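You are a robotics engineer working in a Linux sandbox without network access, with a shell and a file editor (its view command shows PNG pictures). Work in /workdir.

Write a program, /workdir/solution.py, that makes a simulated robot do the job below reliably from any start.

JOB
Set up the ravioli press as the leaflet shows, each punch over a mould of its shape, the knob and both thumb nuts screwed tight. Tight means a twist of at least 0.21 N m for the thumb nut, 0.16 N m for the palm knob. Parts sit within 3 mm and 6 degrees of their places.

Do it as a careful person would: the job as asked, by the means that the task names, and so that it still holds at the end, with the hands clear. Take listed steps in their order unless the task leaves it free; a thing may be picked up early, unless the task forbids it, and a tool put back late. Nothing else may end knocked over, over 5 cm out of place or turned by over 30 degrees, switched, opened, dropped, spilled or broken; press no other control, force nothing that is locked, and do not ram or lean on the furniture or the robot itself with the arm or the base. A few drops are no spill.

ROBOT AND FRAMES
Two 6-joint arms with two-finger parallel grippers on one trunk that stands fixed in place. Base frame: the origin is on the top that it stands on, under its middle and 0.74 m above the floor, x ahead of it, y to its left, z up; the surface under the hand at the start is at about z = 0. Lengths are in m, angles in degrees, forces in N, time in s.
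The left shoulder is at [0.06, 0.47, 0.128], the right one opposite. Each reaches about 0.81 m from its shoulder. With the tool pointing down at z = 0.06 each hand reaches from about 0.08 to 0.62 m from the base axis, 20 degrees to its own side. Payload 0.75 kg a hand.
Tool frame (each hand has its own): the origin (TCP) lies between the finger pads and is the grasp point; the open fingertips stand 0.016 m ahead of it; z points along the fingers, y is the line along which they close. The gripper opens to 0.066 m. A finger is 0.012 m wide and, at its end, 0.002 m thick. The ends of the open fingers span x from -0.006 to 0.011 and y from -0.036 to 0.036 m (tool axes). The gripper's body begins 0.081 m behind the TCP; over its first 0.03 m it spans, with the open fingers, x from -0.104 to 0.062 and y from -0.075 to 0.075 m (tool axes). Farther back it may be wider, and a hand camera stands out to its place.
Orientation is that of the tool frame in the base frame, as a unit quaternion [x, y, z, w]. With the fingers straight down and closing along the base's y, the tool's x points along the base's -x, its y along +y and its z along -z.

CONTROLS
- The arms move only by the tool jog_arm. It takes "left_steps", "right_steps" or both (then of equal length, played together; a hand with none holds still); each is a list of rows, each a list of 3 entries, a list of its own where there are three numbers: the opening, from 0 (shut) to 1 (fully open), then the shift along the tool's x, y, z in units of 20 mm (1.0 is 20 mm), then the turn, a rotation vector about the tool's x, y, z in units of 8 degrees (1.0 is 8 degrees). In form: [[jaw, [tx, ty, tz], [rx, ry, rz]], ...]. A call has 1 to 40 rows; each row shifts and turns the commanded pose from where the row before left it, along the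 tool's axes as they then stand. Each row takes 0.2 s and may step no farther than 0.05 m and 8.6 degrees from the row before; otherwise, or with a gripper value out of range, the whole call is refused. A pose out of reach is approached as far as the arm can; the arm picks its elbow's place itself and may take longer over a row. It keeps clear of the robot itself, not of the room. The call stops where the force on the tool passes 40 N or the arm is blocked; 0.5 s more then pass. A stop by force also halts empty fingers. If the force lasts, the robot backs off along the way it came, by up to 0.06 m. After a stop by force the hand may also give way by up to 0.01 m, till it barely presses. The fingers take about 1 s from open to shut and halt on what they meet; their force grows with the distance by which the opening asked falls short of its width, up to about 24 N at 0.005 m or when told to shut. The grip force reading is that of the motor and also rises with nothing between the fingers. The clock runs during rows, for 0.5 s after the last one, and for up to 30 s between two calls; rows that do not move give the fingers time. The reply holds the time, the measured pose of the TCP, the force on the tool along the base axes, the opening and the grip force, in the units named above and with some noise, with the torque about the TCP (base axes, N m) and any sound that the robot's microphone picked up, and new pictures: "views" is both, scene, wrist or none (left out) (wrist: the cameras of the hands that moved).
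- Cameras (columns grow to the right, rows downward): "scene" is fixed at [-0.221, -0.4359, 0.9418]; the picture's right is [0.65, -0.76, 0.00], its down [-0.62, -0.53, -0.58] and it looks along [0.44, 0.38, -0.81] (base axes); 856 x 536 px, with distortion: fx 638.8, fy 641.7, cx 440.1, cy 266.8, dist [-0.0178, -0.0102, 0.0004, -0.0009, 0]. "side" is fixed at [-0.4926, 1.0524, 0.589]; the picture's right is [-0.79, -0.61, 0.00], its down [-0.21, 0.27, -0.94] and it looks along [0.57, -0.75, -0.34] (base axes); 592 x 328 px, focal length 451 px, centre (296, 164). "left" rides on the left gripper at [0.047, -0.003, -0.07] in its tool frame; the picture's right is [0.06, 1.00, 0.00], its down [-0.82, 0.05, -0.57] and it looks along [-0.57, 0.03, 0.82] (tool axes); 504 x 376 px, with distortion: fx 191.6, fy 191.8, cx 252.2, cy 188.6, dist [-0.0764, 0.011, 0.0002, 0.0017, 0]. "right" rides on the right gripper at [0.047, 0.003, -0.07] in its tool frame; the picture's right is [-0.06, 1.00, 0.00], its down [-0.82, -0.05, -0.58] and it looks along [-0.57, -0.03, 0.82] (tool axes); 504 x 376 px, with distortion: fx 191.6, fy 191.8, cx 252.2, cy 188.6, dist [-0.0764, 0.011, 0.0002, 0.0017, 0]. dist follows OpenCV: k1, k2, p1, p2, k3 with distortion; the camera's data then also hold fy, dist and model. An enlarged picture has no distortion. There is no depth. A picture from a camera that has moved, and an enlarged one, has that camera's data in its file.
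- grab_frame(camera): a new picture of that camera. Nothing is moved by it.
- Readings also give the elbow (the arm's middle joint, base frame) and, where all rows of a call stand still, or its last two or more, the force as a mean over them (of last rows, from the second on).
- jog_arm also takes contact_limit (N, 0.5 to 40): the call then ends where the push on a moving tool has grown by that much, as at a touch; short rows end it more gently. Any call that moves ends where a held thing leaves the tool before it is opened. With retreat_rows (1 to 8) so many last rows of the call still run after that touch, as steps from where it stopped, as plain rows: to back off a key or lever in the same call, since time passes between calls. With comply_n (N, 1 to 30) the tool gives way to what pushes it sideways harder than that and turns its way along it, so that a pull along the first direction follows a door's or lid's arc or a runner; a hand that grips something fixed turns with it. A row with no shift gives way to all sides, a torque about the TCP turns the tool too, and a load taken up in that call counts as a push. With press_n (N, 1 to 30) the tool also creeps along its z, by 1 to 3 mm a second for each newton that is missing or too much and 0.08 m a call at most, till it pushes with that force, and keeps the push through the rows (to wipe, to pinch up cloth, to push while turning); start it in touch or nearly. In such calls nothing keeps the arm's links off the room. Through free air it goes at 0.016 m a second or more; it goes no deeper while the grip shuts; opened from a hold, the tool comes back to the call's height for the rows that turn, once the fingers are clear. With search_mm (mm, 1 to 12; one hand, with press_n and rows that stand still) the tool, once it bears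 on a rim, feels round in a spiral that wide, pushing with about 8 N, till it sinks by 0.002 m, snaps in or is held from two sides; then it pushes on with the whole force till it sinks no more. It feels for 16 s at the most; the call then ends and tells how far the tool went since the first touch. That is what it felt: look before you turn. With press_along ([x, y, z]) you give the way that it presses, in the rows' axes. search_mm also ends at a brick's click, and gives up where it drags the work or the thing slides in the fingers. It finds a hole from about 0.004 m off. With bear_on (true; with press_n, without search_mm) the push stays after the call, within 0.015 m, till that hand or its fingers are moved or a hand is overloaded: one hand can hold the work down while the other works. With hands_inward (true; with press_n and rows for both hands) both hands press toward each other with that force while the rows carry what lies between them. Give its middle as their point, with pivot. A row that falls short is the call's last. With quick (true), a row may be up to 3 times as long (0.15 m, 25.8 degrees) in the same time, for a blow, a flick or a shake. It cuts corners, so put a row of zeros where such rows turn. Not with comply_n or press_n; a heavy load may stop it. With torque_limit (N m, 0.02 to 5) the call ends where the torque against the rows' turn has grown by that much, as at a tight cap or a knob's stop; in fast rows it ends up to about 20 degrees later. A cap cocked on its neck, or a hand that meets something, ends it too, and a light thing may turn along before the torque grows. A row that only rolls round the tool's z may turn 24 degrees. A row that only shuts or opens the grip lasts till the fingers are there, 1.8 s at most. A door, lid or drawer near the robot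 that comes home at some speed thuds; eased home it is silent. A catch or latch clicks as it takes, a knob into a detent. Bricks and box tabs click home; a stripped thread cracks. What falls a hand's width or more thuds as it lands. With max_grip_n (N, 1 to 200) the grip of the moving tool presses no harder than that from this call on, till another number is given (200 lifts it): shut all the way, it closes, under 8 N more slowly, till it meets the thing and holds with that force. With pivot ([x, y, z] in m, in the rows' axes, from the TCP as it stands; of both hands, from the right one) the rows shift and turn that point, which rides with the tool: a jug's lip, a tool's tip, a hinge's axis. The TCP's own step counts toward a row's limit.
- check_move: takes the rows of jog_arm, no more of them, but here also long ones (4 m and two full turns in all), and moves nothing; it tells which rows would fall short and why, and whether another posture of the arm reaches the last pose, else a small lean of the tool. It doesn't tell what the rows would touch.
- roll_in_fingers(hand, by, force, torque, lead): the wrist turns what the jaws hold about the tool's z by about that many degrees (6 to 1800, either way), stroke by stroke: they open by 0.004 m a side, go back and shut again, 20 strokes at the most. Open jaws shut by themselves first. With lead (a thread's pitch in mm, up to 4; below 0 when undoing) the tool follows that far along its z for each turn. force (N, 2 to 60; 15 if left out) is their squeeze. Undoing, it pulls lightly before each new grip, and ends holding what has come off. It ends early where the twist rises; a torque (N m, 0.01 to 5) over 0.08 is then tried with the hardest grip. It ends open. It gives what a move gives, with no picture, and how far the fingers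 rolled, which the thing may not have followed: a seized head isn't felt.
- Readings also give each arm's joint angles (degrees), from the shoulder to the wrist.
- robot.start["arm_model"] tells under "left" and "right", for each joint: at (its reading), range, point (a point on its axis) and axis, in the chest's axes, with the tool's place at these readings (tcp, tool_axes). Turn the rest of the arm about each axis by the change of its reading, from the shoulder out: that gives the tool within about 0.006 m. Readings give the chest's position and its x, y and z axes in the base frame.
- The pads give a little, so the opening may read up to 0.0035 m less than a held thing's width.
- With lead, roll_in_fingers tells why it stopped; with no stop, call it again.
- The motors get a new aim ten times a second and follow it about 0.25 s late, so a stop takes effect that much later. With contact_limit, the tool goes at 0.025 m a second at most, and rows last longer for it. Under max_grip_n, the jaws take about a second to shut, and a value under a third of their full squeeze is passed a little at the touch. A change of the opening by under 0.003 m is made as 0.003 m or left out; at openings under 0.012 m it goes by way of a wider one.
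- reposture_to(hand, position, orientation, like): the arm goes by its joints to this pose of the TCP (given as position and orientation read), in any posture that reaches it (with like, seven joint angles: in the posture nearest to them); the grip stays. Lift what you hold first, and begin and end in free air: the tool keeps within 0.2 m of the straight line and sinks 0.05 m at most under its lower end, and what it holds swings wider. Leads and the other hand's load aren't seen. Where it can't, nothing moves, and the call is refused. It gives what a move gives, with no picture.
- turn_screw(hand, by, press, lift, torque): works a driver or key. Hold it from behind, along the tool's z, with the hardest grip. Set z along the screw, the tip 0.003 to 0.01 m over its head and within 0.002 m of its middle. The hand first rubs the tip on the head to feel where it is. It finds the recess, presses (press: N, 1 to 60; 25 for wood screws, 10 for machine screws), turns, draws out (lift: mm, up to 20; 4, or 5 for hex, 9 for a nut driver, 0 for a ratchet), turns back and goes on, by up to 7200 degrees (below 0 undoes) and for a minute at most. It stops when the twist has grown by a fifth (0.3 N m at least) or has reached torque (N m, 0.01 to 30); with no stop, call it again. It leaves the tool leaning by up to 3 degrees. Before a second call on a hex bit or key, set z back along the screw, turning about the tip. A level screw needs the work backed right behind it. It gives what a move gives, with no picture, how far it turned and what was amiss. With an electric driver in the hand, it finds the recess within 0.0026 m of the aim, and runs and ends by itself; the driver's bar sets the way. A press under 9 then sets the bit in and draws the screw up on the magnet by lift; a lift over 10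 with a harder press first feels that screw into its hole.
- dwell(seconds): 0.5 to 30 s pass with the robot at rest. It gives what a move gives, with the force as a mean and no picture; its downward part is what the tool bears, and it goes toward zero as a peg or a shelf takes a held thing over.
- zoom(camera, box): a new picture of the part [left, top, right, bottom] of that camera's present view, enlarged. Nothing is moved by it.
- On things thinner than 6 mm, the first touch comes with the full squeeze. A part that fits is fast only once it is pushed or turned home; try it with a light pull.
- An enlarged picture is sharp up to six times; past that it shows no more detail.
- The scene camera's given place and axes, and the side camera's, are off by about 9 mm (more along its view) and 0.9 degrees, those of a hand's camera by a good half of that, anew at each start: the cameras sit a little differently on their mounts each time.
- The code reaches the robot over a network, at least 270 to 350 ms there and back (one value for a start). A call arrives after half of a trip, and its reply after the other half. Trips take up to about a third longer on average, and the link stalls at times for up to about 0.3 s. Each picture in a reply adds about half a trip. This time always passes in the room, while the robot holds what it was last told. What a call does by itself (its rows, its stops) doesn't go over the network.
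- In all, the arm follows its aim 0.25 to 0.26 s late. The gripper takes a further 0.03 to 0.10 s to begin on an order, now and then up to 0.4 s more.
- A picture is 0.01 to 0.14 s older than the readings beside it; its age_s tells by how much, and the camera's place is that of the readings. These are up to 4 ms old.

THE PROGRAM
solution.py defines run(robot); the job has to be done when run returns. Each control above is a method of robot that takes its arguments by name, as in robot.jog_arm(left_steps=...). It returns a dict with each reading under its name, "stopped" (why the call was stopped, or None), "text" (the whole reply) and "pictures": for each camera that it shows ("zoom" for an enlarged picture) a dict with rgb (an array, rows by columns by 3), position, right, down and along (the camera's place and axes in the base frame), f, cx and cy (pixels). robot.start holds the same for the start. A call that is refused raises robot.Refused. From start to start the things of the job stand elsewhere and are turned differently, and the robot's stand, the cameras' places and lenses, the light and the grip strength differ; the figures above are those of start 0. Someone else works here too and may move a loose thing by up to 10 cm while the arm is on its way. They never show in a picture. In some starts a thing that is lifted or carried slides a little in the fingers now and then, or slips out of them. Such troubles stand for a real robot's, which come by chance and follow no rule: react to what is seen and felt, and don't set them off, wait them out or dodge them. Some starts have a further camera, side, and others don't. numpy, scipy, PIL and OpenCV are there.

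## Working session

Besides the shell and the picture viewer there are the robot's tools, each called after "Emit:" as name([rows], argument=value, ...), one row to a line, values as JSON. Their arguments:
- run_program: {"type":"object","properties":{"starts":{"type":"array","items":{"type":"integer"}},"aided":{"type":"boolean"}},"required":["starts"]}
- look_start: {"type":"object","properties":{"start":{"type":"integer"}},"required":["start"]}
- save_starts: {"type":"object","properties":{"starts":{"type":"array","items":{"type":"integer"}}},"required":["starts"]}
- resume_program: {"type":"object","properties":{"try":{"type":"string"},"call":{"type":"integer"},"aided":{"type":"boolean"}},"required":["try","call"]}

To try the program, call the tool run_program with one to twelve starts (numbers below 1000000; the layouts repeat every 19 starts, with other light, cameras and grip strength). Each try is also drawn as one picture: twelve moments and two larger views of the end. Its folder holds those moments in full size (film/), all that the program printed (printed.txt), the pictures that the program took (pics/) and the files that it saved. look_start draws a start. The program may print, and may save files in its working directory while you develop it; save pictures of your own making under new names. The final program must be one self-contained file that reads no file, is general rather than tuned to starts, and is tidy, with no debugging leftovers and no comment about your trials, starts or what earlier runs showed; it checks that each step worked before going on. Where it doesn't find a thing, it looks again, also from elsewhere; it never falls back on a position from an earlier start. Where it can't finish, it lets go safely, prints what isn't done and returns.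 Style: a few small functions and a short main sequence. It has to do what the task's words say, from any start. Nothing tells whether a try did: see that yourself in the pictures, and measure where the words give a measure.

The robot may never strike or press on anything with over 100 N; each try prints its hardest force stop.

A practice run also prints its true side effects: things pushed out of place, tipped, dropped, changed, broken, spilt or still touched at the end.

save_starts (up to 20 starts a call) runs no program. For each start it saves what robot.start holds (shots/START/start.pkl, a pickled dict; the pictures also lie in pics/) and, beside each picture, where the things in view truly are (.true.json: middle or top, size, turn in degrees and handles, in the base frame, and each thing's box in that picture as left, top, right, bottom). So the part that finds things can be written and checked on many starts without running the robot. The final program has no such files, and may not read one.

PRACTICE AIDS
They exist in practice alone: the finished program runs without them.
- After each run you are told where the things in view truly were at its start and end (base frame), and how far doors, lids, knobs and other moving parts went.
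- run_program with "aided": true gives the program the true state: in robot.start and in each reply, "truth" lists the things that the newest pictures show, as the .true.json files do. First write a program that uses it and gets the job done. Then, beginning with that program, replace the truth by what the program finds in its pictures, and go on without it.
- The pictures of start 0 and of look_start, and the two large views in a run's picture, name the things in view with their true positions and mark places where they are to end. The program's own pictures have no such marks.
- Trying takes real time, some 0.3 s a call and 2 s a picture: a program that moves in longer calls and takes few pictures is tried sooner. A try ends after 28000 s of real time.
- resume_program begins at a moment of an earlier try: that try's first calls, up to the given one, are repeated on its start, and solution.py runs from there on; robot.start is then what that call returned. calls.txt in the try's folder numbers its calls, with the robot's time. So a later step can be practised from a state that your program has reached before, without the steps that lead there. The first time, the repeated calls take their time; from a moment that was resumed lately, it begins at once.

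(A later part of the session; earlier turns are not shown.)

```bash
cd /workdir && wc -l src/*.py dev/*.py && cat src/p1_geometry.py src/p2_things.py
```

```text
   109 src/p1_geometry.py
   132 src/p2_things.py
   160 src/p3_vision.py
   170 src/p4_arm.py
   125 src/p5_bench.py
   167 src/p6_handling.py
    27 src/p7_job.py
    17 dev/build.py
    20 dev/col.py
    50 dev/dbg.py
    43 dev/dims.py
    29 dev/fr.py
     8 dev/fr2.py
    18 dev/fr3.py
   902 dev/full.py
    26 dev/geo1.py
    23 dev/geo2.py
    25 dev/geo3.py
    16 dev/geo4.py
    26 dev/geo5.py
    16 dev/geo6.py
    13 dev/geo7.py
     6 dev/geo8.py
    60 dev/lib.py
    18 dev/montage.py
    10 dev/off.py
    24 dev/rec.py
    41 dev/t1.py
    52 dev/t2.py
    12 dev/tile.py
     6 dev/truth.py
    93 dev/vis.py
  2444 total
"""Sets up the ravioli press, guided by the two hand cameras.

Lengths are in mm and angles in degrees. A pose is a 4 x 4 matrix in the base frame.
"""
from collections import namedtuple
from dataclasses import dataclass
from functools import cached_property
from itertools import product

import cv2
import numpy as np
from numpy.linalg import inv, norm
from scipy.optimize import least_squares
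from scipy.spatial.transform import Rotation
import sys; sys.path.insert(0, '/workdir/dev'); import dbg  #D


class Setback(Exception):
    """A step did not work out."""


# ---------------------------------------------------------------- geometry

def motion(twist):
    """The pose for a rotation vector and a shift, given as six numbers."""
    pose = np.eye(4)
    pose[:3, :3] = cv2.Rodrigues(np.radians(np.array(twist[:3], float)))[0]
    pose[:3, 3] = twist[3:]
    return pose


def twist_of(pose):
    return np.r_[Rotation.from_matrix(pose[:3, :3]).as_rotvec(degrees=True), pose[:3, 3]]


def at(x=0, y=0, z=0):
    return motion((0, 0, 0, x, y, z))


def turn(x=0, y=0, z=0):
    return motion((x, y, z, 0, 0, 0))


def apply(pose, points):
    return np.asarray(points) @ pose[:3, :3].T + pose[:3, 3]


def tilt_of(pose):
    return np.degrees(np.arccos(np.clip(pose[2, 2], -1, 1)))


class Block:
    """An upright prism with rounded corners whose sides are drawn in by `insets` at its `levels`.

    A block with a single level stands for the rim of a hole.
    """

    def __init__(self, half, corner, levels, insets=0, middle=(0, 0)):
        self.core, self.corner, self.middle = np.ones(2) * half - corner, corner, middle
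        self.levels, self.insets = levels, np.ones(len(levels)) * insets
        self.solid = len(levels) > 1
        points, normals = [], []
        for angle in range(0, 360, 45 if self.core.any() else 9):
            normal = turn(z=angle)[:2, 0].round(9)
            along = normal[::-1] * (-1, 1) * self.core * (angle % 90 == 0)
            count = 1 if not along.any() else 10 if norm(along) < 35 else 30
            for share in np.linspace(-1, 1, count + 2)[1:-1]:
                points.append(middle + np.sign(normal) * self.core + normal * corner + share * along)
                normals.append(normal)
        normals = np.array(normals)
        self.rings = np.array([np.c_[points - normals * inset, np.full(len(points), z)]
                               for z, inset in zip(levels, self.insets)])
        self.tangents = np.c_[-normals[:, 1], normals[:, 0], np.zeros(len(points))]
        slopes = np.degrees(np.arctan2(np.diff(self.insets), np.diff(levels)))
        self.sharp = np.diff(np.r_[-90, slopes, 90])[:, None] > 40

    def distance(self, points):
        """Roughly how far the points lie outside the block (negative inside)."""
        x, y = (abs(points[..., axis] - self.middle[axis]) - self.core[axis] for axis in (0, 1))
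        z = points[..., 2]
        aside = (np.hypot(np.maximum(x, 0), np.maximum(y, 0)) + np.minimum(np.maximum(x, y), 0)
                 - self.corner + np.interp(z, self.levels, self.insets))
        return np.maximum(aside, np.maximum(self.levels[0] - z, z - self.levels[-1]))

    def edges(self, eye):
        """Points on the creases and outlines that face the eye, and the edges' directions there."""
        ups = np.diff(self.rings, axis=0)
        facing = (np.cross(self.tangents, ups) * (eye - self.rings[:-1])).sum(2)
        front = np.vstack([eye[2] < self.rings[0, :, 2], facing > 0, eye[2] > self.rings[-1, :, 2]])
        level, spot = np.nonzero(np.where(self.sharp, front[:-1] | front[1:], front[:-1] ^ front[1:]))
        outline = np.zeros(facing.shape, bool)
        for beside in np.roll(facing, 1, axis=1), np.roll(facing, -1, axis=1):
            bend = self.tangents[:, :2].all(1) if self.core.any() else abs(facing) < abs(beside)
            outline |= (facing * beside < 0) & bend & (ups[..., 2] > 2)
        shares = np.linspace(.1, .9, 4 if self.levels[-1] - self.levels[0] < 30 else 16)
        sides = [(self.rings[:-1] + share * ups)[outline] for share in shares]
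        return (np.vstack([self.rings[level, spot], *sides]),
                np.vstack([self.tangents[spot], *[ups[outline]] * len(shares)]))

    def hides(self, points, eye):
        rays = eye - points
        heights = np.linspace(self.levels[0] + .4, self.levels[-1] - .4, 10)
        share = (heights - points[:, 2:]) / rays[:, 2:]
        inside = self.distance(points[:, None] + share[..., None] * rays[:, None]) < -.3
        return (inside & (share > 0) & (share < 1)).any(1)


def disc(radius, levels, insets=0, middle=(0, 0)):
    return Block(radius, radius, levels, insets, middle)
# ---------------------------------------------------------------- the things on the bench

# symmetry: the turn after which it looks the same (0 if round); tilts: the ways it can lie;
# pinch: how high the fingertips take it; width: how thick it is there.
Kind = namedtuple('Kind', 'name colour symmetry tilts pinch width blocks')

ROUND_ROW = [(31, y) for y in (-62, 0, 62)]
SQUARE_ROW = [(-31, y) for y in (-62, 0, 62)]
POSTS = [(0, -113), (0, 113)]

PRESS = Kind('press', 'red', 360, [0], None, None, [
    Block((67, 134), 3, (10, 24)), Block((67.6, 135.1), 3, (0, 10)),
    *[disc(22.3, [24], middle=place) for place in ROUND_ROW],
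    *[Block(21.35, .5, [24], middle=place) for place in SQUARE_ROW],
    *[disc(6, (24, 96, 103), (0, 0, 2), place) for place in POSTS],
    *[disc(3.9, (103, 117.5), middle=place) for place in POSTS]])
ROUND_MOULD = Kind('round mould', 'gold', 0, [0, 90, 180], 18, 44, [
    disc(22.15, (0, 2.5, 19, 20), (2, 0, 0, 1)), disc(15.6, [20])])
SQUARE_MOULD = Kind('square mould', 'gold', 90, [0, 90, 180], 18, 42, [
    Block(21.15, 2, (0, 2.5, 19, 20), (2, 0, 0, 1)), Block(14.9, 4, [20])])
SPRING = Kind('spring', 'wire', 0, [0, 90], 40, 19, [disc(9.5, (0, 50)), disc(7, [50])])
CARRIER = Kind('carrier', 'blue', 360, [0], 16, 8, [
    Block((56, 128), 6, (0, 9.7)), Block((3.8, 69.6), .5, (9.7, 20.2)),
    *[disc(14.2, [9.7], middle=place) for place in ROUND_ROW],
    *[Block(13.3, .5, [9.7], middle=place) for place in SQUARE_ROW],
    *[disc(12, (9.7, 22), middle=place) for place in POSTS],
    *[disc(6.2, [22], middle=place) for place in POSTS]])
ROUND_PUNCH = Kind('round punch', 'white', 0, [0, 74, 180], 33.5, 38, [
    disc(19, (26.7, 38)), disc(13.9, (0, 6.4, 26.7), (4.5, 0, 0))])
SQUARE_PUNCH = Kind('square punch', 'white', 90, [0, 74, 180], 33.5, 36, [
    Block(18, 2, (26.7, 38)), Block(12.8, 2, (0, 6.4, 26.7), (4.5, 0, 0))])
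PLATE = Kind('top plate', 'steel', 180, [0], 13, 27.5, [
    Block((52, 128), 8, (0, 5)), disc(13.7, (5, 24)), disc(4.5, (24, 37)),
    *[disc(6.3, [5], middle=place) for place in POSTS]])
NUT = Kind('thumb nut', 'black', 0, [0, 90], 8, 28.6, [disc(14.35, (0, 16)), disc(4.3, [16])])
KNOB = Kind('knob', 'black', 0, [0, 90, 180], 25, 44, [
    disc(22, (19.2, 31.3, 37.5), (0, 0, 6)), disc(14, (0, 19.2))])
RACK = Kind('rack', 'grey', 180, [0], None, None, [Block((60.3, 92.3), 4, (0, 28))])
TRAY = Kind('tray', 'red', 90, [0], None, None, [Block(92, 10, (0, 25))])


@dataclass(eq=False)
class Thing:
    kind: Kind
    pose: np.ndarray
    score: float = 0

    @cached_property
    def hulls(self):
        return [apply(self.pose, np.vstack(block.rings)) for block in self.kind.blocks if block.solid]

    @cached_property
    def points(self):
        return np.vstack(self.hulls)

    @cached_property
    def bounds(self):
        return np.array([self.points.min(0), self.points.max(0)])

    @cached_property
    def centre(self):
        return self.bounds.mean(0)

    @cached_property
    def radius(self):
        return norm(self.points - self.centre, axis=1).max()

    def moved(self, by):
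        return Thing(self.kind, by @ self.pose, self.score)

    def distance(self, points):
        points = apply(inv(self.pose), points)
        return np.min([block.distance(points) for block in self.kind.blocks if block.solid], axis=0)

    def edges(self, eye):
        """Points on the edges that the eye sees, and the edges' directions there."""
        eye = apply(inv(self.pose), eye)
        points, directions = map(np.vstack, zip(*[block.edges(eye) for block in self.kind.blocks]))
        seen = ~np.any([block.hides(points, eye) for block in self.kind.blocks if block.solid], axis=0)
        return apply(self.pose, points[seen]), directions[seen] @ self.pose[:3, :3].T


def lying(kind, x, y, yaw, tilt=0):
    """The thing as it would rest on the bench with its centre over (x, y)."""
    thing = Thing(kind, turn(y=tilt))
    rest = at(-thing.centre[0], 0, -thing.points[:, 2].min()) @ thing.pose
    return Thing(kind, at(x, y) @ turn(z=yaw) @ rest)


def fixture(pose, *blocks):
    """Something to keep clear of."""
    return Thing(Kind('fixture', None, 360, [], None, None, blocks), pose)


def fixtures(press):
    """The robot's own mast and feet, and the press's lugs and the leaflet leaning behind it."""
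    return [fixture(turn(y=-16), disc(30, (0, 700))),
            fixture(at(), disc(55, (0, 40, 100), (0, 0, 15))),
            *[fixture(at(60, y), disc(112, (0, 8)), disc(75, (8, 160))) for y in (-470, 470)],
            fixture(press.pose, Block((12, 158), 1, (0, 6))),
            fixture(press.pose @ at(153) @ turn(y=30), Block((100, 215), 1, (0, 300), middle=(100, 0)))]


def frustum(first, second, count):
    """A lattice of points between two rectangles, each given as (x0, x1, y0, y1, z)."""
    return np.array([(x, y, z) for x0, x1, y0, y1, z in np.linspace(first, second, count[2])
                     for x, y in product(np.linspace(x0, x1, count[0]), np.linspace(y0, y1, count[1]))])


OPEN = 66
FINGER = np.vstack([frustum((-1.5, 8.5, 0, 2, 16), (-22, 24, 2, 21, -36), (3, 2, 10)),
                    frustum((-25, 25, 3, 22, -44), (-25, 25, 3, 22, -72), (5, 2, 3))])
PALM = np.vstack([frustum((-25, 25, -75, 75, -81), (-25, 25, -75, 75, -115), (4, 11, 2)),
                  frustum((-100, -50, -24, 24, -95), (-108, -50, -24, 24, -150), (4, 4, 2)),
                  frustum((40, 66, -14, 14, -66), (40, 66, -14, 14, -95), (3, 3, 2)),
                  frustum((-35, 35, -35, 35, -150), (-35, 35, -35, 35, -230), (2, 2, 3))])


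def fingers(width):
    return [(FINGER + (0, width / 2, 0)) * (1, side, 1) for side in (1, -1)]


def hand_points(width):
    return np.vstack([*fingers(min(width, OPEN)), PALM])


def gaps(points, things):
    """How far each point is from the bench and from the nearest of the things (up to 40)."""
    low, high = points.min(0) - 40, points.max(0) + 40
    return np.min([np.minimum(points[:, 2], 40)] + [
        thing.distance(points) for thing in things
        if (thing.bounds[0] < high).all() and (thing.bounds[1] > low).all()], axis=0)
```

```bash
cd /workdir && cat src/p3_vision.py src/p4_arm.py
```

```text
# ---------------------------------------------------------------- seeing

class View:
    """An enlarged picture of a hand camera, with the pose that the camera truly had."""

    def __init__(self, picture, pose, covers):
        self.args = picture, pose, covers; dbg.keep(self)  #D
        self.rgb = picture['rgb'].astype(np.float32)
        self.lab = cv2.GaussianBlur(cv2.cvtColor(self.rgb / 255, cv2.COLOR_RGB2Lab), (0, 0), .7)
        self.focal, self.centre = picture['f'], np.array([picture['cx'], picture['cy']])
        self.pose, self.eye = pose, pose[:3, 3]
        self.blind = np.ones(self.rgb.shape[:2], np.float32)
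        self.blind[3:-3, 3:-3] = 0
        self.ignore(covers)

    def project(self, points):
        local = (points - self.eye) @ self.pose[:3, :3]
        return local[..., :2] / np.maximum(local[..., 2:], 5) * self.focal + self.centre

    def ground(self, pixel, z):
        ray = self.pose[:3, :3] @ np.r_[(pixel - self.centre) / self.focal, 1]
        return self.eye + ray * (z - self.eye[2]) / ray[2]

    def outline(self, hulls):
        mask = np.zeros_like(self.blind)
        for hull in hulls:
            fill(mask, self.project(hull))
        return mask

    def ignore(self, hulls):
        margin = 2 * round(self.focal / 80) + 1
        self.blind = np.maximum(self.blind, cv2.dilate(self.outline(hulls), np.ones((margin, margin))))

    def nearest_edges(self, pixels, normals, reach):
        """How far along each normal the picture has an edge, and how clear it is (0 to 1)."""
        steps = np.arange(-reach - 1, reach + 1.01, .5)
        line = pixels[:, None] + steps[:, None] * normals[:, None]
        profile = sum(sample(self.lab, line + normals[:, None, ::-1] * (aside, -aside))
                      for aside in (-1.5, 0, 1.5)) / 3
        slope = norm(profile[:, 2:] - profile[:, :-2], axis=2)
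        before, here, after, steps = slope[:, :-2], slope[:, 1:-1], slope[:, 2:], steps[2:-2]
        merit = (here >= before) * (here > after) * np.sqrt(here) * np.exp(-(steps / reach) ** 2)
        best = np.arange(len(merit)), merit.argmax(1)
        between = (before - after)[best] / 4 / np.minimum((before - 2 * here + after)[best], -1e-6)
        found = merit[best] > 0
        return steps[best[1]] + between * found, np.clip(here[best] / 3 - .3, 0, 1) * found


def fill(mask, pixels):
    cv2.fillConvexPoly(mask, cv2.convexHull(pixels.astype(np.int32)), 1)


def sample(image, pixels):
    pixels = np.array(pixels - .5, np.float32, ndmin=3)
    return cv2.remap(image, pixels, None, cv2.INTER_LINEAR, borderMode=cv2.BORDER_REPLICATE)


def fit(view, thing, doubt, reaches=(8, 5, 3, 2, 2)):
    """Moves a thing, within the doubt about its pose, until its edges lie on the picture's.

    Its score is then the share of its edges that were found.
    """
    doubt, pivot, moved = np.array(doubt, float), at(*thing.centre), np.zeros(6)
    nudges = [pivot @ motion(twist) @ inv(pivot) for twist in np.diag(doubt) / 1000]
    fitted = thing
    for reach in reaches:
        points, directions = fitted.edges(view.eye)
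        pixels = view.project(points)
        normals = (view.project(points + directions / 100) - pixels)[:, ::-1] * (1, -1)
        normals /= norm(normals, axis=1)[:, None] + 1e-12
        offsets, weights = view.nearest_edges(pixels, normals, reach)
        seen = sample(view.blind, pixels)[0] == 0
        effect = 1000 * np.array([((view.project(apply(nudge, points)) - pixels) * normals).sum(1)
                                  for nudge in nudges])
        misses = offsets
        for scale in np.maximum(reach / 2 * .7 ** np.arange(8), max(.4, reach / 8)):
            weighted = effect * seen * weights / (1 + (misses / scale) ** 2) ** 2
            step = np.linalg.solve(weighted @ effect.T + np.eye(6), weighted @ offsets - moved)
            misses = offsets - step @ effect
        moved += step
        score = (seen & (weights > .3) & (abs(misses) < 1)).sum() / max(seen.sum(), .4 * len(seen))
        fitted = Thing(thing.kind, pivot @ motion(moved * doubt) @ inv(pivot) @ thing.pose, score)
    return fitted


def votes_for(view, colour):
    """+1 where the picture has the colour, judged against the bench's wood, -1 where not."""
    levels = np.log(cv2.GaussianBlur(view.rgb, (0, 0), 1) + 8)
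    red, green, blue = np.moveaxis(levels, 2, 0)
    wood = (abs(red - green - .22) < .15) & (abs(green - blue - .27) < .17) & (green > 4.4)
    wood = np.median(levels[wood], axis=0) if wood.mean() > .03 else np.log([203, 166, 130])
    red, green, blue = np.moveaxis(levels - wood, 2, 0)
    neutral = (blue - red - np.clip(green, -.5, .3) / 2 > .16) & (blue - red < .9)
    grain = (int(4 * view.focal / view.eye[2]) | 1,) * 2
    masks = {'red': (red + blue - 2 * green > .33) & (red - green > .1),
             'gold': blue - green - .3 * green < -.15,
             'blue': blue - red > .85,
             'white': neutral & (green > -.2),
             'steel': neutral,
             'wire': neutral | (cv2.blur(abs(green - cv2.blur(green, grain)), grain) > .09),
             'grey': neutral & (green < .1),
             'black': neutral & (green < -.3)}
    return (2 * masks[colour].astype(np.float32) - 1) * (1 - view.blind)


def guesses(view, votes, kind, pixel):
    """For each way to lie, the pose near a pixel in which the outline covers most votes."""
    for tilt in kind.tilts:
        first = lying(kind, 0, 0, 0, tilt)
        middle, half = view.ground(pixel, first.centre[2]), 40 if first.radius > 50 else 20
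        cell = 1.3 * first.radius / half
        grid = middle + cell * np.mgrid[-2 * half:2 * half, -2 * half:2 * half, :1].T[0]
        patch, rated = sample(votes, view.project(grid)), []
        for yaw in range(0, 360 if tilt % 180 else max(kind.symmetry, 1), 4 if half > 20 else 12):
            thing = Thing(kind, at(*middle[:2]) @ turn(z=yaw) @ first.pose)
            shape = np.zeros((2 * half, 2 * half), np.float32)
            for rays in (hull - view.eye for hull in thing.hulls):
                cast = (view.eye - middle) + rays * (middle - view.eye)[2] / rays[:, 2:]
                fill(shape, cast[:, :2] / cell + half + .5)
            shape -= .5 * (cv2.dilate(shape, np.ones((5, 5))) - shape)
            _, cover, _, corner = cv2.minMaxLoc(cv2.matchTemplate(patch, shape, cv2.TM_CCORR))
            rated.append((cover, yaw, at(*np.subtract(corner, half) * cell) @ thing.pose))
        yield Thing(kind, max(rated)[2])
        if kind.symmetry == 360:
            yield Thing(kind, max(rated)[2] @ turn(z=180))


def agreement(view, votes, thing):
    """The share of a thing's outline that has its colour, less that of a band round it."""
    inside = view.outline(thing.hulls)
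    whole = cv2.contourArea(cv2.convexHull(view.project(thing.points).astype(np.float32)))
    band = cv2.dilate(inside, np.ones((int(whole ** .5 / 3) | 1,) * 2)) - inside
    return ((inside * (votes > 0)).sum() / max((inside * abs(votes)).sum(), .7 * whole)
            - .6 * (band * (votes > 0)).sum() / ((band * abs(votes)).sum() + 1))


def candidates(view, kind, wanted):
    """Poses in which a thing of this kind may lie at the wanted places, rated by edges and colour."""
    votes = votes_for(view, kind.colour)
    size = lying(kind, 0, 0, 0).radius * view.focal / view.eye[2]
    density = cv2.GaussianBlur(np.maximum(votes, 0), (0, 0), size / 4)
    while density.max() > .4:
        pixel = np.array(cv2.minMaxLoc(density)[3])
        cv2.circle(density, pixel, int(size * 1.2), 0, -1)
        for thing in guesses(view, votes, kind, pixel) if wanted(view.ground(pixel, 10)) else ():
            if agreement(view, votes, thing) > .25:
                thing = fit(view, thing, (2, 2, 6, 10, 10, 1))
                thing.score *= agreement(view, votes, thing) * (.8 if tilt_of(thing.pose) > 135 else 1)
                yield thing


def recognise(views, kinds, wanted):
    """The things that best explain the pictures."""
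    rated = [(thing, view) for view in views for kind in kinds for thing in candidates(view, kind, wanted)]
    found = []
    for thing, view in sorted(rated, key=lambda pair: -pair[0].score):
        explained = view.outline([hull for other in found for hull in other.hulls])
        if thing.score > .3 and explained[view.outline(thing.hulls) > 0].mean() < .4:
            found.append(thing)
    return found
# ---------------------------------------------------------------- the arms

UPPER_ARM, FOREARM, HAND = 305.85, 300, 199.75
REACH = 600
DOWN = turn(y=180)
PINCH = np.array([3, 0, 12])  # in the tool: where the fingertips hold a thing
SAG = (-.5, -3)  # how far the shoulder's aim must lead it on the way down and on the way up
GAZE = np.array([-.2, 0, .98])  # in the tool: the middle of what the camera sees past the fingers


def forward(joints):
    """The tool's pose from the shoulder."""
    waist, shoulder, elbow, forearm, wrist, roll = joints
    return (turn(z=waist) @ turn(y=shoulder) @ at(z=UPPER_ARM) @ turn(y=elbow) @ at(z=FOREARM)
            @ turn(z=forearm) @ turn(y=wrist) @ turn(z=roll) @ at(z=HAND))


def inverse(pose):
    """The joint angles for a pose from the shoulder, or for the nearest one in reach."""
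    x, y, z = pose[:3, 3] - HAND * pose[:3, 2]
    span = np.clip(norm((x, y, z)), 50, REACH)
    elbow = np.arccos((span ** 2 - UPPER_ARM ** 2 - FOREARM ** 2) / (2 * UPPER_ARM * FOREARM))
    shoulder = (np.arctan2(np.hypot(x, y), z)
                - np.arctan2(FOREARM * np.sin(elbow), UPPER_ARM + FOREARM * np.cos(elbow)))
    waist, shoulder, elbow = np.degrees([np.arctan2(y, x), shoulder, elbow])
    rest = turn(y=-shoulder - elbow) @ turn(z=-waist) @ pose
    return np.r_[waist, shoulder, elbow, np.degrees(np.arctan2(rest[1, 2], rest[0, 2])),
                 tilt_of(rest), np.degrees(np.arctan2(rest[2, 1], -rest[2, 0]))]


def row(start, end, width):
    step = twist_of(inv(start) @ end)
    return [width / OPEN, list(step[3:] / 20), list(step[:3] / 8)]


def wiggle(joints):
    """A slight roll to and fro, which lets the joints creep up to their aim."""
    return [joints + (0, 0, 0, 0, 0, 1.2), joints]


def camera_pose(picture):
    axes = Rotation.from_matrix(np.array([picture['right'], picture['down'], picture['along']]).T)
    return motion(np.r_[axes.as_rotvec(degrees=True), np.array(picture['position']) * 1000])


class Arm:
    """One arm. `joints` and `aim` are as its motors read them; poses are as they truly are."""

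    def __init__(self, robot, hand):
        self.robot, self.hand = robot, hand
        self.side = 1 if hand == 'left' else -1
        self.shoulder = at(60, 470 * self.side, 128)
        self.errors = np.zeros(15)  # of the six joints, the shoulder's place and the camera's pose
        self.sightings = []
        self.note(robot.start)
        self.lens = robot.start['pictures'][hand]
        self.mount = inv(self.reading) @ camera_pose(self.lens)
        self.aim, self.opening = self.joints, OPEN
        self.lead, self.sag = np.zeros(6), list(SAG)
        self.load = None  # the thing in the hand, posed in the tool's frame

    def note(self, reply):
        self.reply = reply
        self.reading = motion(np.r_[Rotation.from_quat(reply[self.hand + '_orientation']).as_rotvec(degrees=True),
                                    np.array(reply[self.hand + '_position']) * 1000])
        self.joints = inverse(inv(self.shoulder) @ self.reading)
        self.width = reply[self.hand + '_gripper_width'] * 1000

    def pose_at(self, joints):
        return at(*self.errors[6:9]) @ self.shoulder @ forward(joints + self.errors[:6])

    def joints_for(self, pose):
        return inverse(inv(at(*self.errors[6:9]) @ self.shoulder) @ pose) - self.errors[:6]

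    def camera(self, joints):
        return self.pose_at(joints) @ self.mount @ motion(self.errors[9:])

    @property
    def pose(self):
        return self.pose_at(self.joints)

    def ease(self, pose):
        """By how many degrees the joints stay within their working range (negative: they don't)."""
        joints = self.joints_for(pose)
        return min(np.r_[joints - (-140, -60, 19, -100, 12, -165), (140, 80, 160, 100, 120, 165) - joints])

    def play(self, path, rest=0, **options):
        """Takes the aim through a list of joint angles."""
        poses = [forward(self.aim)]
        for joints in path:
            count = 1
            while True:
                leg = [forward(between) for between in np.linspace(self.aim, joints, count + 1)]
                steps = np.array([twist_of(inv(a) @ b) for a, b in zip(leg, leg[1:])])
                excess = max(norm(steps[:, :3], axis=1).max() / 8.3, norm(steps[:, 3:], axis=1).max() / 35)
                if excess <= 1:
                    break
                count = int(count * excess) + 1
            poses, self.aim = poses + leg[1:], joints
        poses += poses[-1:] * rest
        rows = [row(a, b, self.opening) for a, b in zip(poses, poses[1:])]
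        for first in range(0, len(rows), 40):
            self.note(self.robot.jog_arm(**{self.hand + '_steps': rows[first:first + 40]}, **options))
            if self.reply['stopped']:
                self.aim = self.joints
                raise Setback(self.reply['stopped'])

    def grip(self, width):
        self.opening = min(width, OPEN)
        self.play([], rest=2)

    def follow(self, poses):
        """Goes through poses, leading the shoulder as its weight and friction require."""
        self.lead, self.sag = np.zeros(6), list(SAG)
        path, shoulder = [], self.joints[1]
        for joints in map(self.joints_for, poses):
            self.rising, shoulder = int(joints[1] < shoulder), joints[1]
            joints[1] += SAG[self.rising]
            path.append(joints)
        self.play(path + wiggle(path[-1]), rest=1)

    def nudge(self, pose, point=PINCH):
        """A short move. The shoulder sticks, so the tool tips a little about a point if that spares it."""
        joints, pivot = self.joints_for(pose), at(*apply(pose, point)) @ turn(z=self.joints[0])
        tipped = self.joints_for(pivot @ turn(y=-1) @ inv(pivot) @ pose) - joints
        short = self.joints[1] - joints[1]
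        if abs(short) < abs(tipped[1]):
            aim = joints + tipped * short / tipped[1] + self.lead
            aim[1] = self.aim[1]
        else:
            aim, self.rising = joints + self.lead, int(short > 0)
            aim[1] = joints[1] + self.sag[self.rising]
        self.play([aim] + wiggle(aim), rest=1)

    def settle(self, pose, tolerance, point=PINCH):
        """In free air, nudges the tool until a point of it is where the pose puts it."""
        for attempt in range(10):
            self.lead += (self.aim - self.joints - self.lead) * .7
            self.sag[self.rising] = self.aim[1] - self.joints[1]
            miss = apply(self.pose, point) - apply(pose, point)
            dbg.log('   settle', attempt, miss, twist_of(self.pose @ inv(pose))[:3], self.aim - self.joints, self.rising)  #D
            if norm(miss * (1, 1, .5)) < tolerance and norm(twist_of(inv(pose) @ self.pose)[:3] * (1, 1, 3)) < 1.5:
                return
            self.nudge(pose, point)

    def look(self, points, margin=15):
        """An enlarged picture that takes in the points and a margin round them."""
        local = apply(inv(self.camera(self.joints)), points)
        local = (local[:, None] + [(margin, margin, 0), (-margin, -margin, 0)]).reshape(-1, 3)
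        slopes = np.clip(local[:, :2] / np.maximum(local[:, 2:], 5), -1.5, 1.5)
        slopes /= 1 - self.lens['dist'][0] * (slopes ** 2).sum(1, keepdims=True)
        size = np.array(self.lens['rgb'].shape[1::-1])
        pixels = np.clip(slopes * self.lens['f'] + size / 2, 0, size)
        half = size / 2 * max(*np.ptp(pixels, axis=0) / size, 1 / 5)
        middle = np.clip((pixels.min(0) + pixels.max(0)) / 2, half, size - half)
        box = np.r_[middle - half, middle + half].round().astype(int).tolist()
        picture = self.robot.zoom(camera=self.hand, box=box)['pictures']['zoom']
        self.joints = inverse(inv(self.shoulder) @ camera_pose(picture) @ inv(self.mount))
        return View(picture, self.camera(self.joints),
                    [apply(self.pose, finger) for finger in fingers(self.width)])

    def viewpoint(self, point, distance, yaw=0, lean=0):
        """The most upright pose in reach from which the camera sees the point past the fingers."""
        x, y, _ = point - self.shoulder[:3, 3]
        for lean in range(lean, 70, 4):
            pose = (at(*point) @ turn(z=np.degrees(np.arctan2(y, x))) @ turn(y=-lean) @ turn(z=yaw)
                    @ DOWN @ at(*-self.mount[:3, 3] - distance * GAZE))
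            if self.ease(pose) > 5:
                break
        return pose
```

```bash
cd /workdir && cat src/p5_bench.py src/p6_handling.py src/p7_job.py
```

```text
# ---------------------------------------------------------------- getting to know the bench

SEARCH_ORDER = [[TRAY], [CARRIER], [PLATE], [ROUND_MOULD, SQUARE_MOULD], [ROUND_PUNCH, SQUARE_PUNCH],
                [RACK], [NUT, KNOB, SPRING]]


class Bench:
    """The two arms and what is known of the things round them."""

    def __init__(self, robot):
        self.arms = [Arm(robot, 'left'), Arm(robot, 'right')]
        self.press = None
        self.fixed, self.fitted, self.loose = [], [], []

    def others(self, *but):
        return [thing for thing in self.fixed + self.fitted + self.loose if thing not in but]

    def holds(self, point):
        return (abs(apply(inv(self.press.pose), point)[:2] - (-60, 10)) < (400, 570)).all()

    def travel(self, arm, pose):
        """Takes a hand up, across and down to a pose, no higher than it must go."""
        for other in self.arms:
            if other is not arm and other.pose[1, 3] * other.side < 440:
                self.park(other)
        points = np.vstack([hand_points(arm.width), *([arm.load.points] if arm.load else [])])
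        for height in range(60, 340, 20):
            ends = [at(z=max(0, height - end[2, 3])) @ end for end in (arm.pose, pose)]
            way = [arm.pose_at(joints) for joints in np.linspace(*map(arm.joints_for, ends), 24)]
            if all(gaps(apply(step, points), self.others()).min() > 18 for step in way):
                break
        dbg.log(' travel', arm.hand, height, pose[:3, 3], arm.joints_for(pose))  #D
        arm.follow(upright_line(arm.pose, height)[1:] + upright_line(pose, height)[::-1])

    def park(self, arm):
        self.travel(arm, at(300, 500 * arm.side, 280) @ DOWN)

    def view(self, point, distance, margin, yaw=0):
        """A picture of what lies round a point, taken by the nearer hand."""
        arm = self.arms[int(point[1] < 0)]
        self.travel(arm, arm.viewpoint(point, distance, yaw))
        return arm.look([point], margin)


def upright_line(pose, height):
    rise = max(0, height - pose[2, 3])
    return [at(z=z) @ pose for z in np.linspace(0, rise, int(np.ceil(rise / 20)) + 1)]


def calibrate(arms, press):
    """Fits both arms' errors and the press's place to all sightings of the press."""
    doubt = np.repeat([1.5, 3, 4, .5, 4], 3)
    marks = [(x, y, 24) for x, y in ROUND_ROW + SQUARE_ROW] + [(x, y, 60) for x, y in POSTS]

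    def misfit(values):
        misses = [values[3:]]
        for arm, errors in zip(arms, values[3:].reshape(2, -1)):
            arm.errors = errors * doubt
            for joints, sighting in arm.sightings:
                due = apply(inv(arm.camera(joints)) @ at(*values[:2]) @ turn(z=values[2]), marks)
                seen = apply(sighting, marks)
                miss = 700 * (due / due[:, 2:] - seen / seen[:, 2:])[:, :2].ravel()
                misses.append(miss / (1 + miss @ miss / 3) ** .25)
        return np.concatenate(misses)

    start = np.r_[twist_of(press.pose)[[3, 4, 2]], arms[0].errors / doubt, arms[1].errors / doubt]
    values = least_squares(misfit, start, method='lm', ftol=1e-4).x
    misfit(values)
    dbg.log('cal', values[:3], misfit(values)[30:].reshape(-1, 16).std(1))  #D
    return Thing(PRESS, at(*values[:2]) @ turn(z=values[2]))


def sight_press(view, expected):
    """The press as a picture shows it."""
    votes = votes_for(view, 'red')
    _, _, stats, centres = cv2.connectedComponentsWithStats((votes > 0).astype(np.uint8))
    starts = [guess for blob in np.argsort(-stats[1:, cv2.CC_STAT_AREA])[:2] + 1
              if stats[blob, cv2.CC_STAT_AREA] > 1500 for guess in guesses(view, votes, PRESS, centres[blob])]
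    return max((fit(view, start, (4, 4, 4, 20, 20, 20), (14, 12, 10, 8, 6, 4, 3, 2, 2))
                for start in [expected, *starts]), key=lambda press: press.score)


def find_press(bench):
    """Finds the press; seeing it from many sides also tells where the hands truly are."""
    press = Thing(PRESS, at(350))
    for arm in bench.arms:
        for distance, yaw, lean in [(400, 50, 0), (290, 15, 0), (280, -120, 0), (280, -50, 10), (280, 120, 0),
                                    (260, 55, 22), (400, 40, 36), (340, 70, 8), (300, -90, 16), (320, 30, 20)]:
            bench.travel(arm, arm.viewpoint(apply(press.pose, (0, 10 * arm.side, 24)), distance, yaw * arm.side, lean))
            view = arm.look(press.points, 15 if arm.sightings else 110)
            seen = sight_press(view, press)
            dbg.draw(view, [seen], 'cal')  #D
            if seen.score > .68:
                arm.sightings.append((arm.joints, inv(view.pose) @ seen.pose))
                press = calibrate(bench.arms, press)
            if len(arm.sightings) == 7:
                break
        if len(arm.sightings) < 4:
            raise Setback('the base of the press was not found')
    bench.press, bench.fixed = press, [press, *fixtures(press)]


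def identify(bench, views, wanted):
    """The loose things that the pictures show at the wanted places."""
    found, known = [], bench.others()
    for kinds in SEARCH_ORDER:
        for view in views:
            view.ignore([hull for thing in known for hull in thing.hulls])
        new = recognise(views, kinds, wanted)
        found, known = found + new, [thing for thing in new if thing.score > .45]
    for view in views: dbg.draw(view, found, 'survey')  #D
    dbg.log('found', *[f'{t.kind.name} {t.centre.round()} t{tilt_of(t.pose):.0f} {t.score:.2f};' for t in found])  #D
    return found


def survey(bench, shift=0):
    """Looks over the whole bench and notes what lies on it."""
    stations = [(90, 140), (130, 290), (280, 420), (270, 140), (440, 150), (450, 420), (590, 360)]
    views = []
    for side, (x, y) in product((-1, 1), stations):
        point = np.array([x + shift, (y - shift) * side, 0])
        heading = np.degrees(np.arctan2(point[1] - 470 * side, point[0] - 60))
        views.append(bench.view(point, 350, 170, -heading))
    bench.loose = []
    bench.loose = identify(bench, views, bench.holds)
# ---------------------------------------------------------------- picking and placing

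# grip: the tool's pose in the part's frame; part and goal: where the part is and is to be.
Plan = namedtuple('Plan', 'cost arm grip part goal')


def twins(thing):
    """All poses in which a thing looks as it does now."""
    return [Thing(thing.kind, thing.pose @ turn(z=yaw), thing.score)
            for yaw in range(0, 360, thing.kind.symmetry or 15)]


def grips(kind, leans):
    yaws = {'carrier': (90, 270), 'top plate': range(0, 180, 15)}.get(kind.name, [0, 180][:1 + (leans[-1] > 45)])
    return [at(z=kind.pinch) @ turn(z=yaw) @ turn(y=lean) @ DOWN @ at(*-PINCH) for yaw in yaws for lean in leans]


def easiest(arm, grip, things, obstacles, spread, rise):
    """Of several poses of a part, the one where a grip has most room and least strain, and its cost."""
    rated = []
    for thing in things:
        pose = thing.pose @ grip
        ease = min(arm.ease(pose), arm.ease(at(z=rise) @ pose)) if pose[2, 2] < -.45 else -1
        if ease > 0:
            rated.append((((180 - tilt_of(pose)) / 14) ** 2 + max(0, 1 - ease / 14) ** 2 * 3
                          + (arm.joints_for(pose)[5] / 120) ** 2, thing))
    best, points = (np.inf, None), apply(grip, hand_points(things[0].kind.width + spread))
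    for cost, thing in sorted(rated, key=lambda pair: pair[0]):
        if cost < best[0]:
            room = np.min([gaps(apply(at(z=z) @ thing.pose, points), obstacles) for z in (0, 15, 30)], axis=0)
            room[-len(PALM):] -= 6
            cost += (np.maximum(0, 1 - room / 8) ** 2).sum()
            if room.min() > 0 and cost < best[0]:
                best = cost, thing
    return best


def plan(bench, part, goals, rise, arms):
    """The best way for one hand to take a part to one of the goals, coming in from `rise` above."""
    leans = range(-36, 37, 4) if tilt_of(part.pose) < 30 else range(-150, 151, 10)
    best = Plan(np.inf, None, None, None, None)
    for grip, arm in product(sorted(grips(part.kind, leans), key=lambda grip: grip[2, 2]), arms):
        placing, goal = easiest(arm, grip, goals, bench.others(part), 6, rise)
        if placing < best.cost:
            picking, twin = easiest(arm, grip, twins(part), bench.others(part), 16, 25)
            if placing + picking < best.cost:
                best = Plan(placing + picking, arm, grip, twin, goal)
    return best


def free_spot(bench, part):
    """The roomiest place that both hands reach from straight above."""
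    spots = np.mgrid[150:281:10, -70:71:10, 10:11].reshape(3, -1).T
    room = np.min([thing.distance(spots) for thing in bench.others(part)], axis=0)
    return spots[np.argmax(np.minimum(room, 75) - norm(spots - (230, 0, 10), axis=1) / 20)][:2]


def measure(bench, arm, part):
    """Takes a close look at a loose part; None if it no longer lies there like that."""
    view = arm.look(part.points, 30)
    view.ignore([hull for thing in bench.others(part) if thing.score > .45 or thing in bench.fixed for hull in thing.hulls])
    votes = votes_for(view, part.kind.colour)
    kind = part.kind._replace(tilts=[min(part.kind.tilts, key=lambda tilt: abs(tilt - tilt_of(part.pose)))])
    fits = [fit(view, Thing(part.kind, start.pose), (2, 2, 6, 8, 8, 1), (12, 8, 5, 3, 2, 2))
            for start in [part, *guesses(view, votes, kind, view.project(part.centre))]]
    for thing in fits:
        thing.score *= agreement(view, votes, thing)
    seen = max(fits, key=lambda thing: thing.score)
    dbg.draw(view, [seen], 'measure'); dbg.log('  measure', seen.score, seen.centre - part.centre, tilt_of(seen.pose))  #D
    return seen if seen.score > .3 else None


def nearest_twin(thing, pose):
    """The same thing, with its frame turned about its axis to lie as near to a pose as its shape allows."""
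    between = inv(thing.pose) @ pose
    yaw = np.degrees(np.arctan2(between[1, 0] - between[0, 1], between[0, 0] + between[1, 1]))
    step = thing.kind.symmetry
    return Thing(thing.kind, thing.pose @ turn(z=round(yaw / step) * step if step else yaw), thing.score)


def pick(bench, part, way):
    arm = way.arm
    arm.opening = OPEN
    bench.travel(arm, at(z=35) @ way.part.pose @ way.grip)
    seen = measure(bench, arm, part)
    if not seen or norm(seen.centre - part.centre) > 10:
        raise Setback('it was not where it had been')
    seen = nearest_twin(seen, way.part.pose)
    pose = seen.pose @ way.grip
    arm.opening = min(OPEN, part.kind.width + 16)
    arm.settle(at(z=seen.bounds[1, 2] - apply(pose, PINCH)[2] + 12) @ pose, 2)
    arm.settle(at(z=4) @ pose, 2)
    arm.settle(pose, .8)
    arm.grip(0)
    dbg.log('  grip', arm.width, twist_of(inv(pose) @ arm.pose))  #D
    bench.loose.remove(part)
    arm.load = seen.moved(inv(arm.pose))
    arm.load = arm.load.moved(at(y=-arm.load.centre[1]))
    if not -4.5 < arm.width - part.kind.width < 2:
        raise Setback('the fingers did not close on it squarely')
    arm.follow([at(z=z) @ pose for z in (8, 16, 28, 40)])


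def check_load(arm):
    """Measures how the part sits in the fingers."""
    expected = arm.load.moved(arm.pose)
    view = arm.look(expected.points, 25)
    seen = fit(view, expected, (3, 3, 3, 3, 3, 2), (10, 7, 5, 3, 2, 2))
    dbg.draw(view, [seen], 'load'); dbg.log('  load', seen.score, twist_of(inv(arm.load.pose) @ inv(arm.pose) @ seen.pose), arm.width)  #D
    if seen.score > .4:
        arm.load = seen.moved(inv(arm.pose))


def let_go(bench, arm):
    part = arm.load.moved(arm.pose)
    arm.grip(part.kind.width + 7)
    arm.load = None
    arm.follow([at(z=z) @ arm.pose for z in (8, 16)])
    arm.opening = OPEN
    arm.follow([at(z=25) @ arm.pose])
    return part


def lower(bench, arm, goal, depth):
    """Brings the held part to the goal; the last `depth` of the way it slides in a hole or on a post."""
    bench.travel(arm, at(z=depth + 20) @ goal.pose @ inv(arm.load.pose))
    for attempt in range(8):
        check_load(arm)
        goal = nearest_twin(goal, arm.pose @ arm.load.pose)
        aside = turn(z=137 * attempt)[:2, 0] * .6 * max(0, attempt - 1) ** .5
        pose, foot = at(*aside) @ goal.pose @ inv(arm.load.pose), arm.load.pose[:3, 3]
        arm.settle(at(z=depth + 9) @ pose, 2, foot)
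        arm.settle(at(z=depth + 3) @ pose, .6 if depth else 1.5, foot)
        for z in [*np.arange(depth - 6, 0, -12), -2]:
            arm.nudge(at(z=z) @ pose, foot)
            left = apply(arm.pose, foot)[2] - goal.pose[2, 3]
            dbg.log('  lower', z, twist_of(inv(goal.pose) @ arm.pose @ arm.load.pose), arm.reply[arm.hand + '_ft_force'])  #D
            if left > z + 4.5:
                break
        else:
            return
        arm.follow([at(z=depth + 15) @ pose])
    raise Setback('it did not go in')


def carry(bench, kind, seat, depth):
    """Finds a part and takes it to its seat, by way of the bench's middle if it must be gripped anew."""
    part = max((thing for thing in bench.loose if thing.kind is kind), key=lambda thing: thing.score)
    for _ in range(4):
        way = plan(bench, part, twins(seat), depth + 12, bench.arms) if tilt_of(part.pose) < 30 else Plan(np.inf, *[None] * 4)
        dbg.log('plan', kind.name, part.centre, way.cost, way.arm and (way.arm.hand, 180 - tilt_of(way.grip)))  #D
        if way.cost < 16 or _ and way.arm:
            pick(bench, part, way)
            lower(bench, way.arm, way.goal, depth)
            return way.arm
        x, y = free_spot(bench, part)
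        for tilt in kind.tilts:
            way = plan(bench, part, [lying(kind, x, y, yaw, tilt) for yaw in range(0, 360, 30)], 20, bench.arms)
            if way.arm:
                break
        else:
            raise Setback('no hand can get at it')
        dbg.log('relay', x, y, tilt, way.cost, way.arm.hand, 180 - tilt_of(way.grip))  #D
        pick(bench, part, way)
        lower(bench, way.arm, way.goal, 0)
        part = let_go(bench, way.arm)
        bench.loose.append(part)
# ---------------------------------------------------------------- the job

# In the leaflet's order: the part, its places, the height of its seat, and how far it slides in.
STEPS = [(ROUND_MOULD, ROUND_ROW, 12, 12),
         (SQUARE_MOULD, SQUARE_ROW, 12, 12),
         (SPRING, POSTS, 24, 94),
         (CARRIER, [(0, 0)], 74, 44),
         (ROUND_PUNCH, ROUND_ROW, 57, 27),
         (SQUARE_PUNCH, SQUARE_ROW, 57, 27),
         (PLATE, [(0, 0)], 96, 22)]


def run(robot):
    robot = dbg.Spy(robot)  #D
    bench = Bench(robot)
    if not dbg.resume(bench, globals()):
        find_press(bench)
        survey(bench)
    for kind, place, height, depth in [(k, p, h, d) for k, ps, h, d in STEPS for p in ps][len(bench.fitted):]:
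        dbg.save(bench)
        seat = Thing(kind, bench.press.pose @ at(*place, height))
        arm = carry(bench, kind, seat, depth)
        let_go(bench, arm)
        view = arm.look(seat.points, 25)
        seen = fit(view, seat, (4, 4, 4, 2, 2, 4), (10, 7, 5, 3, 2, 2))
        dbg.draw(view, [seen], 'seat'); dbg.log('SEAT', kind.name, seen.score, twist_of(inv(seat.pose) @ seen.pose))
        bench.fitted.append(seat)
```

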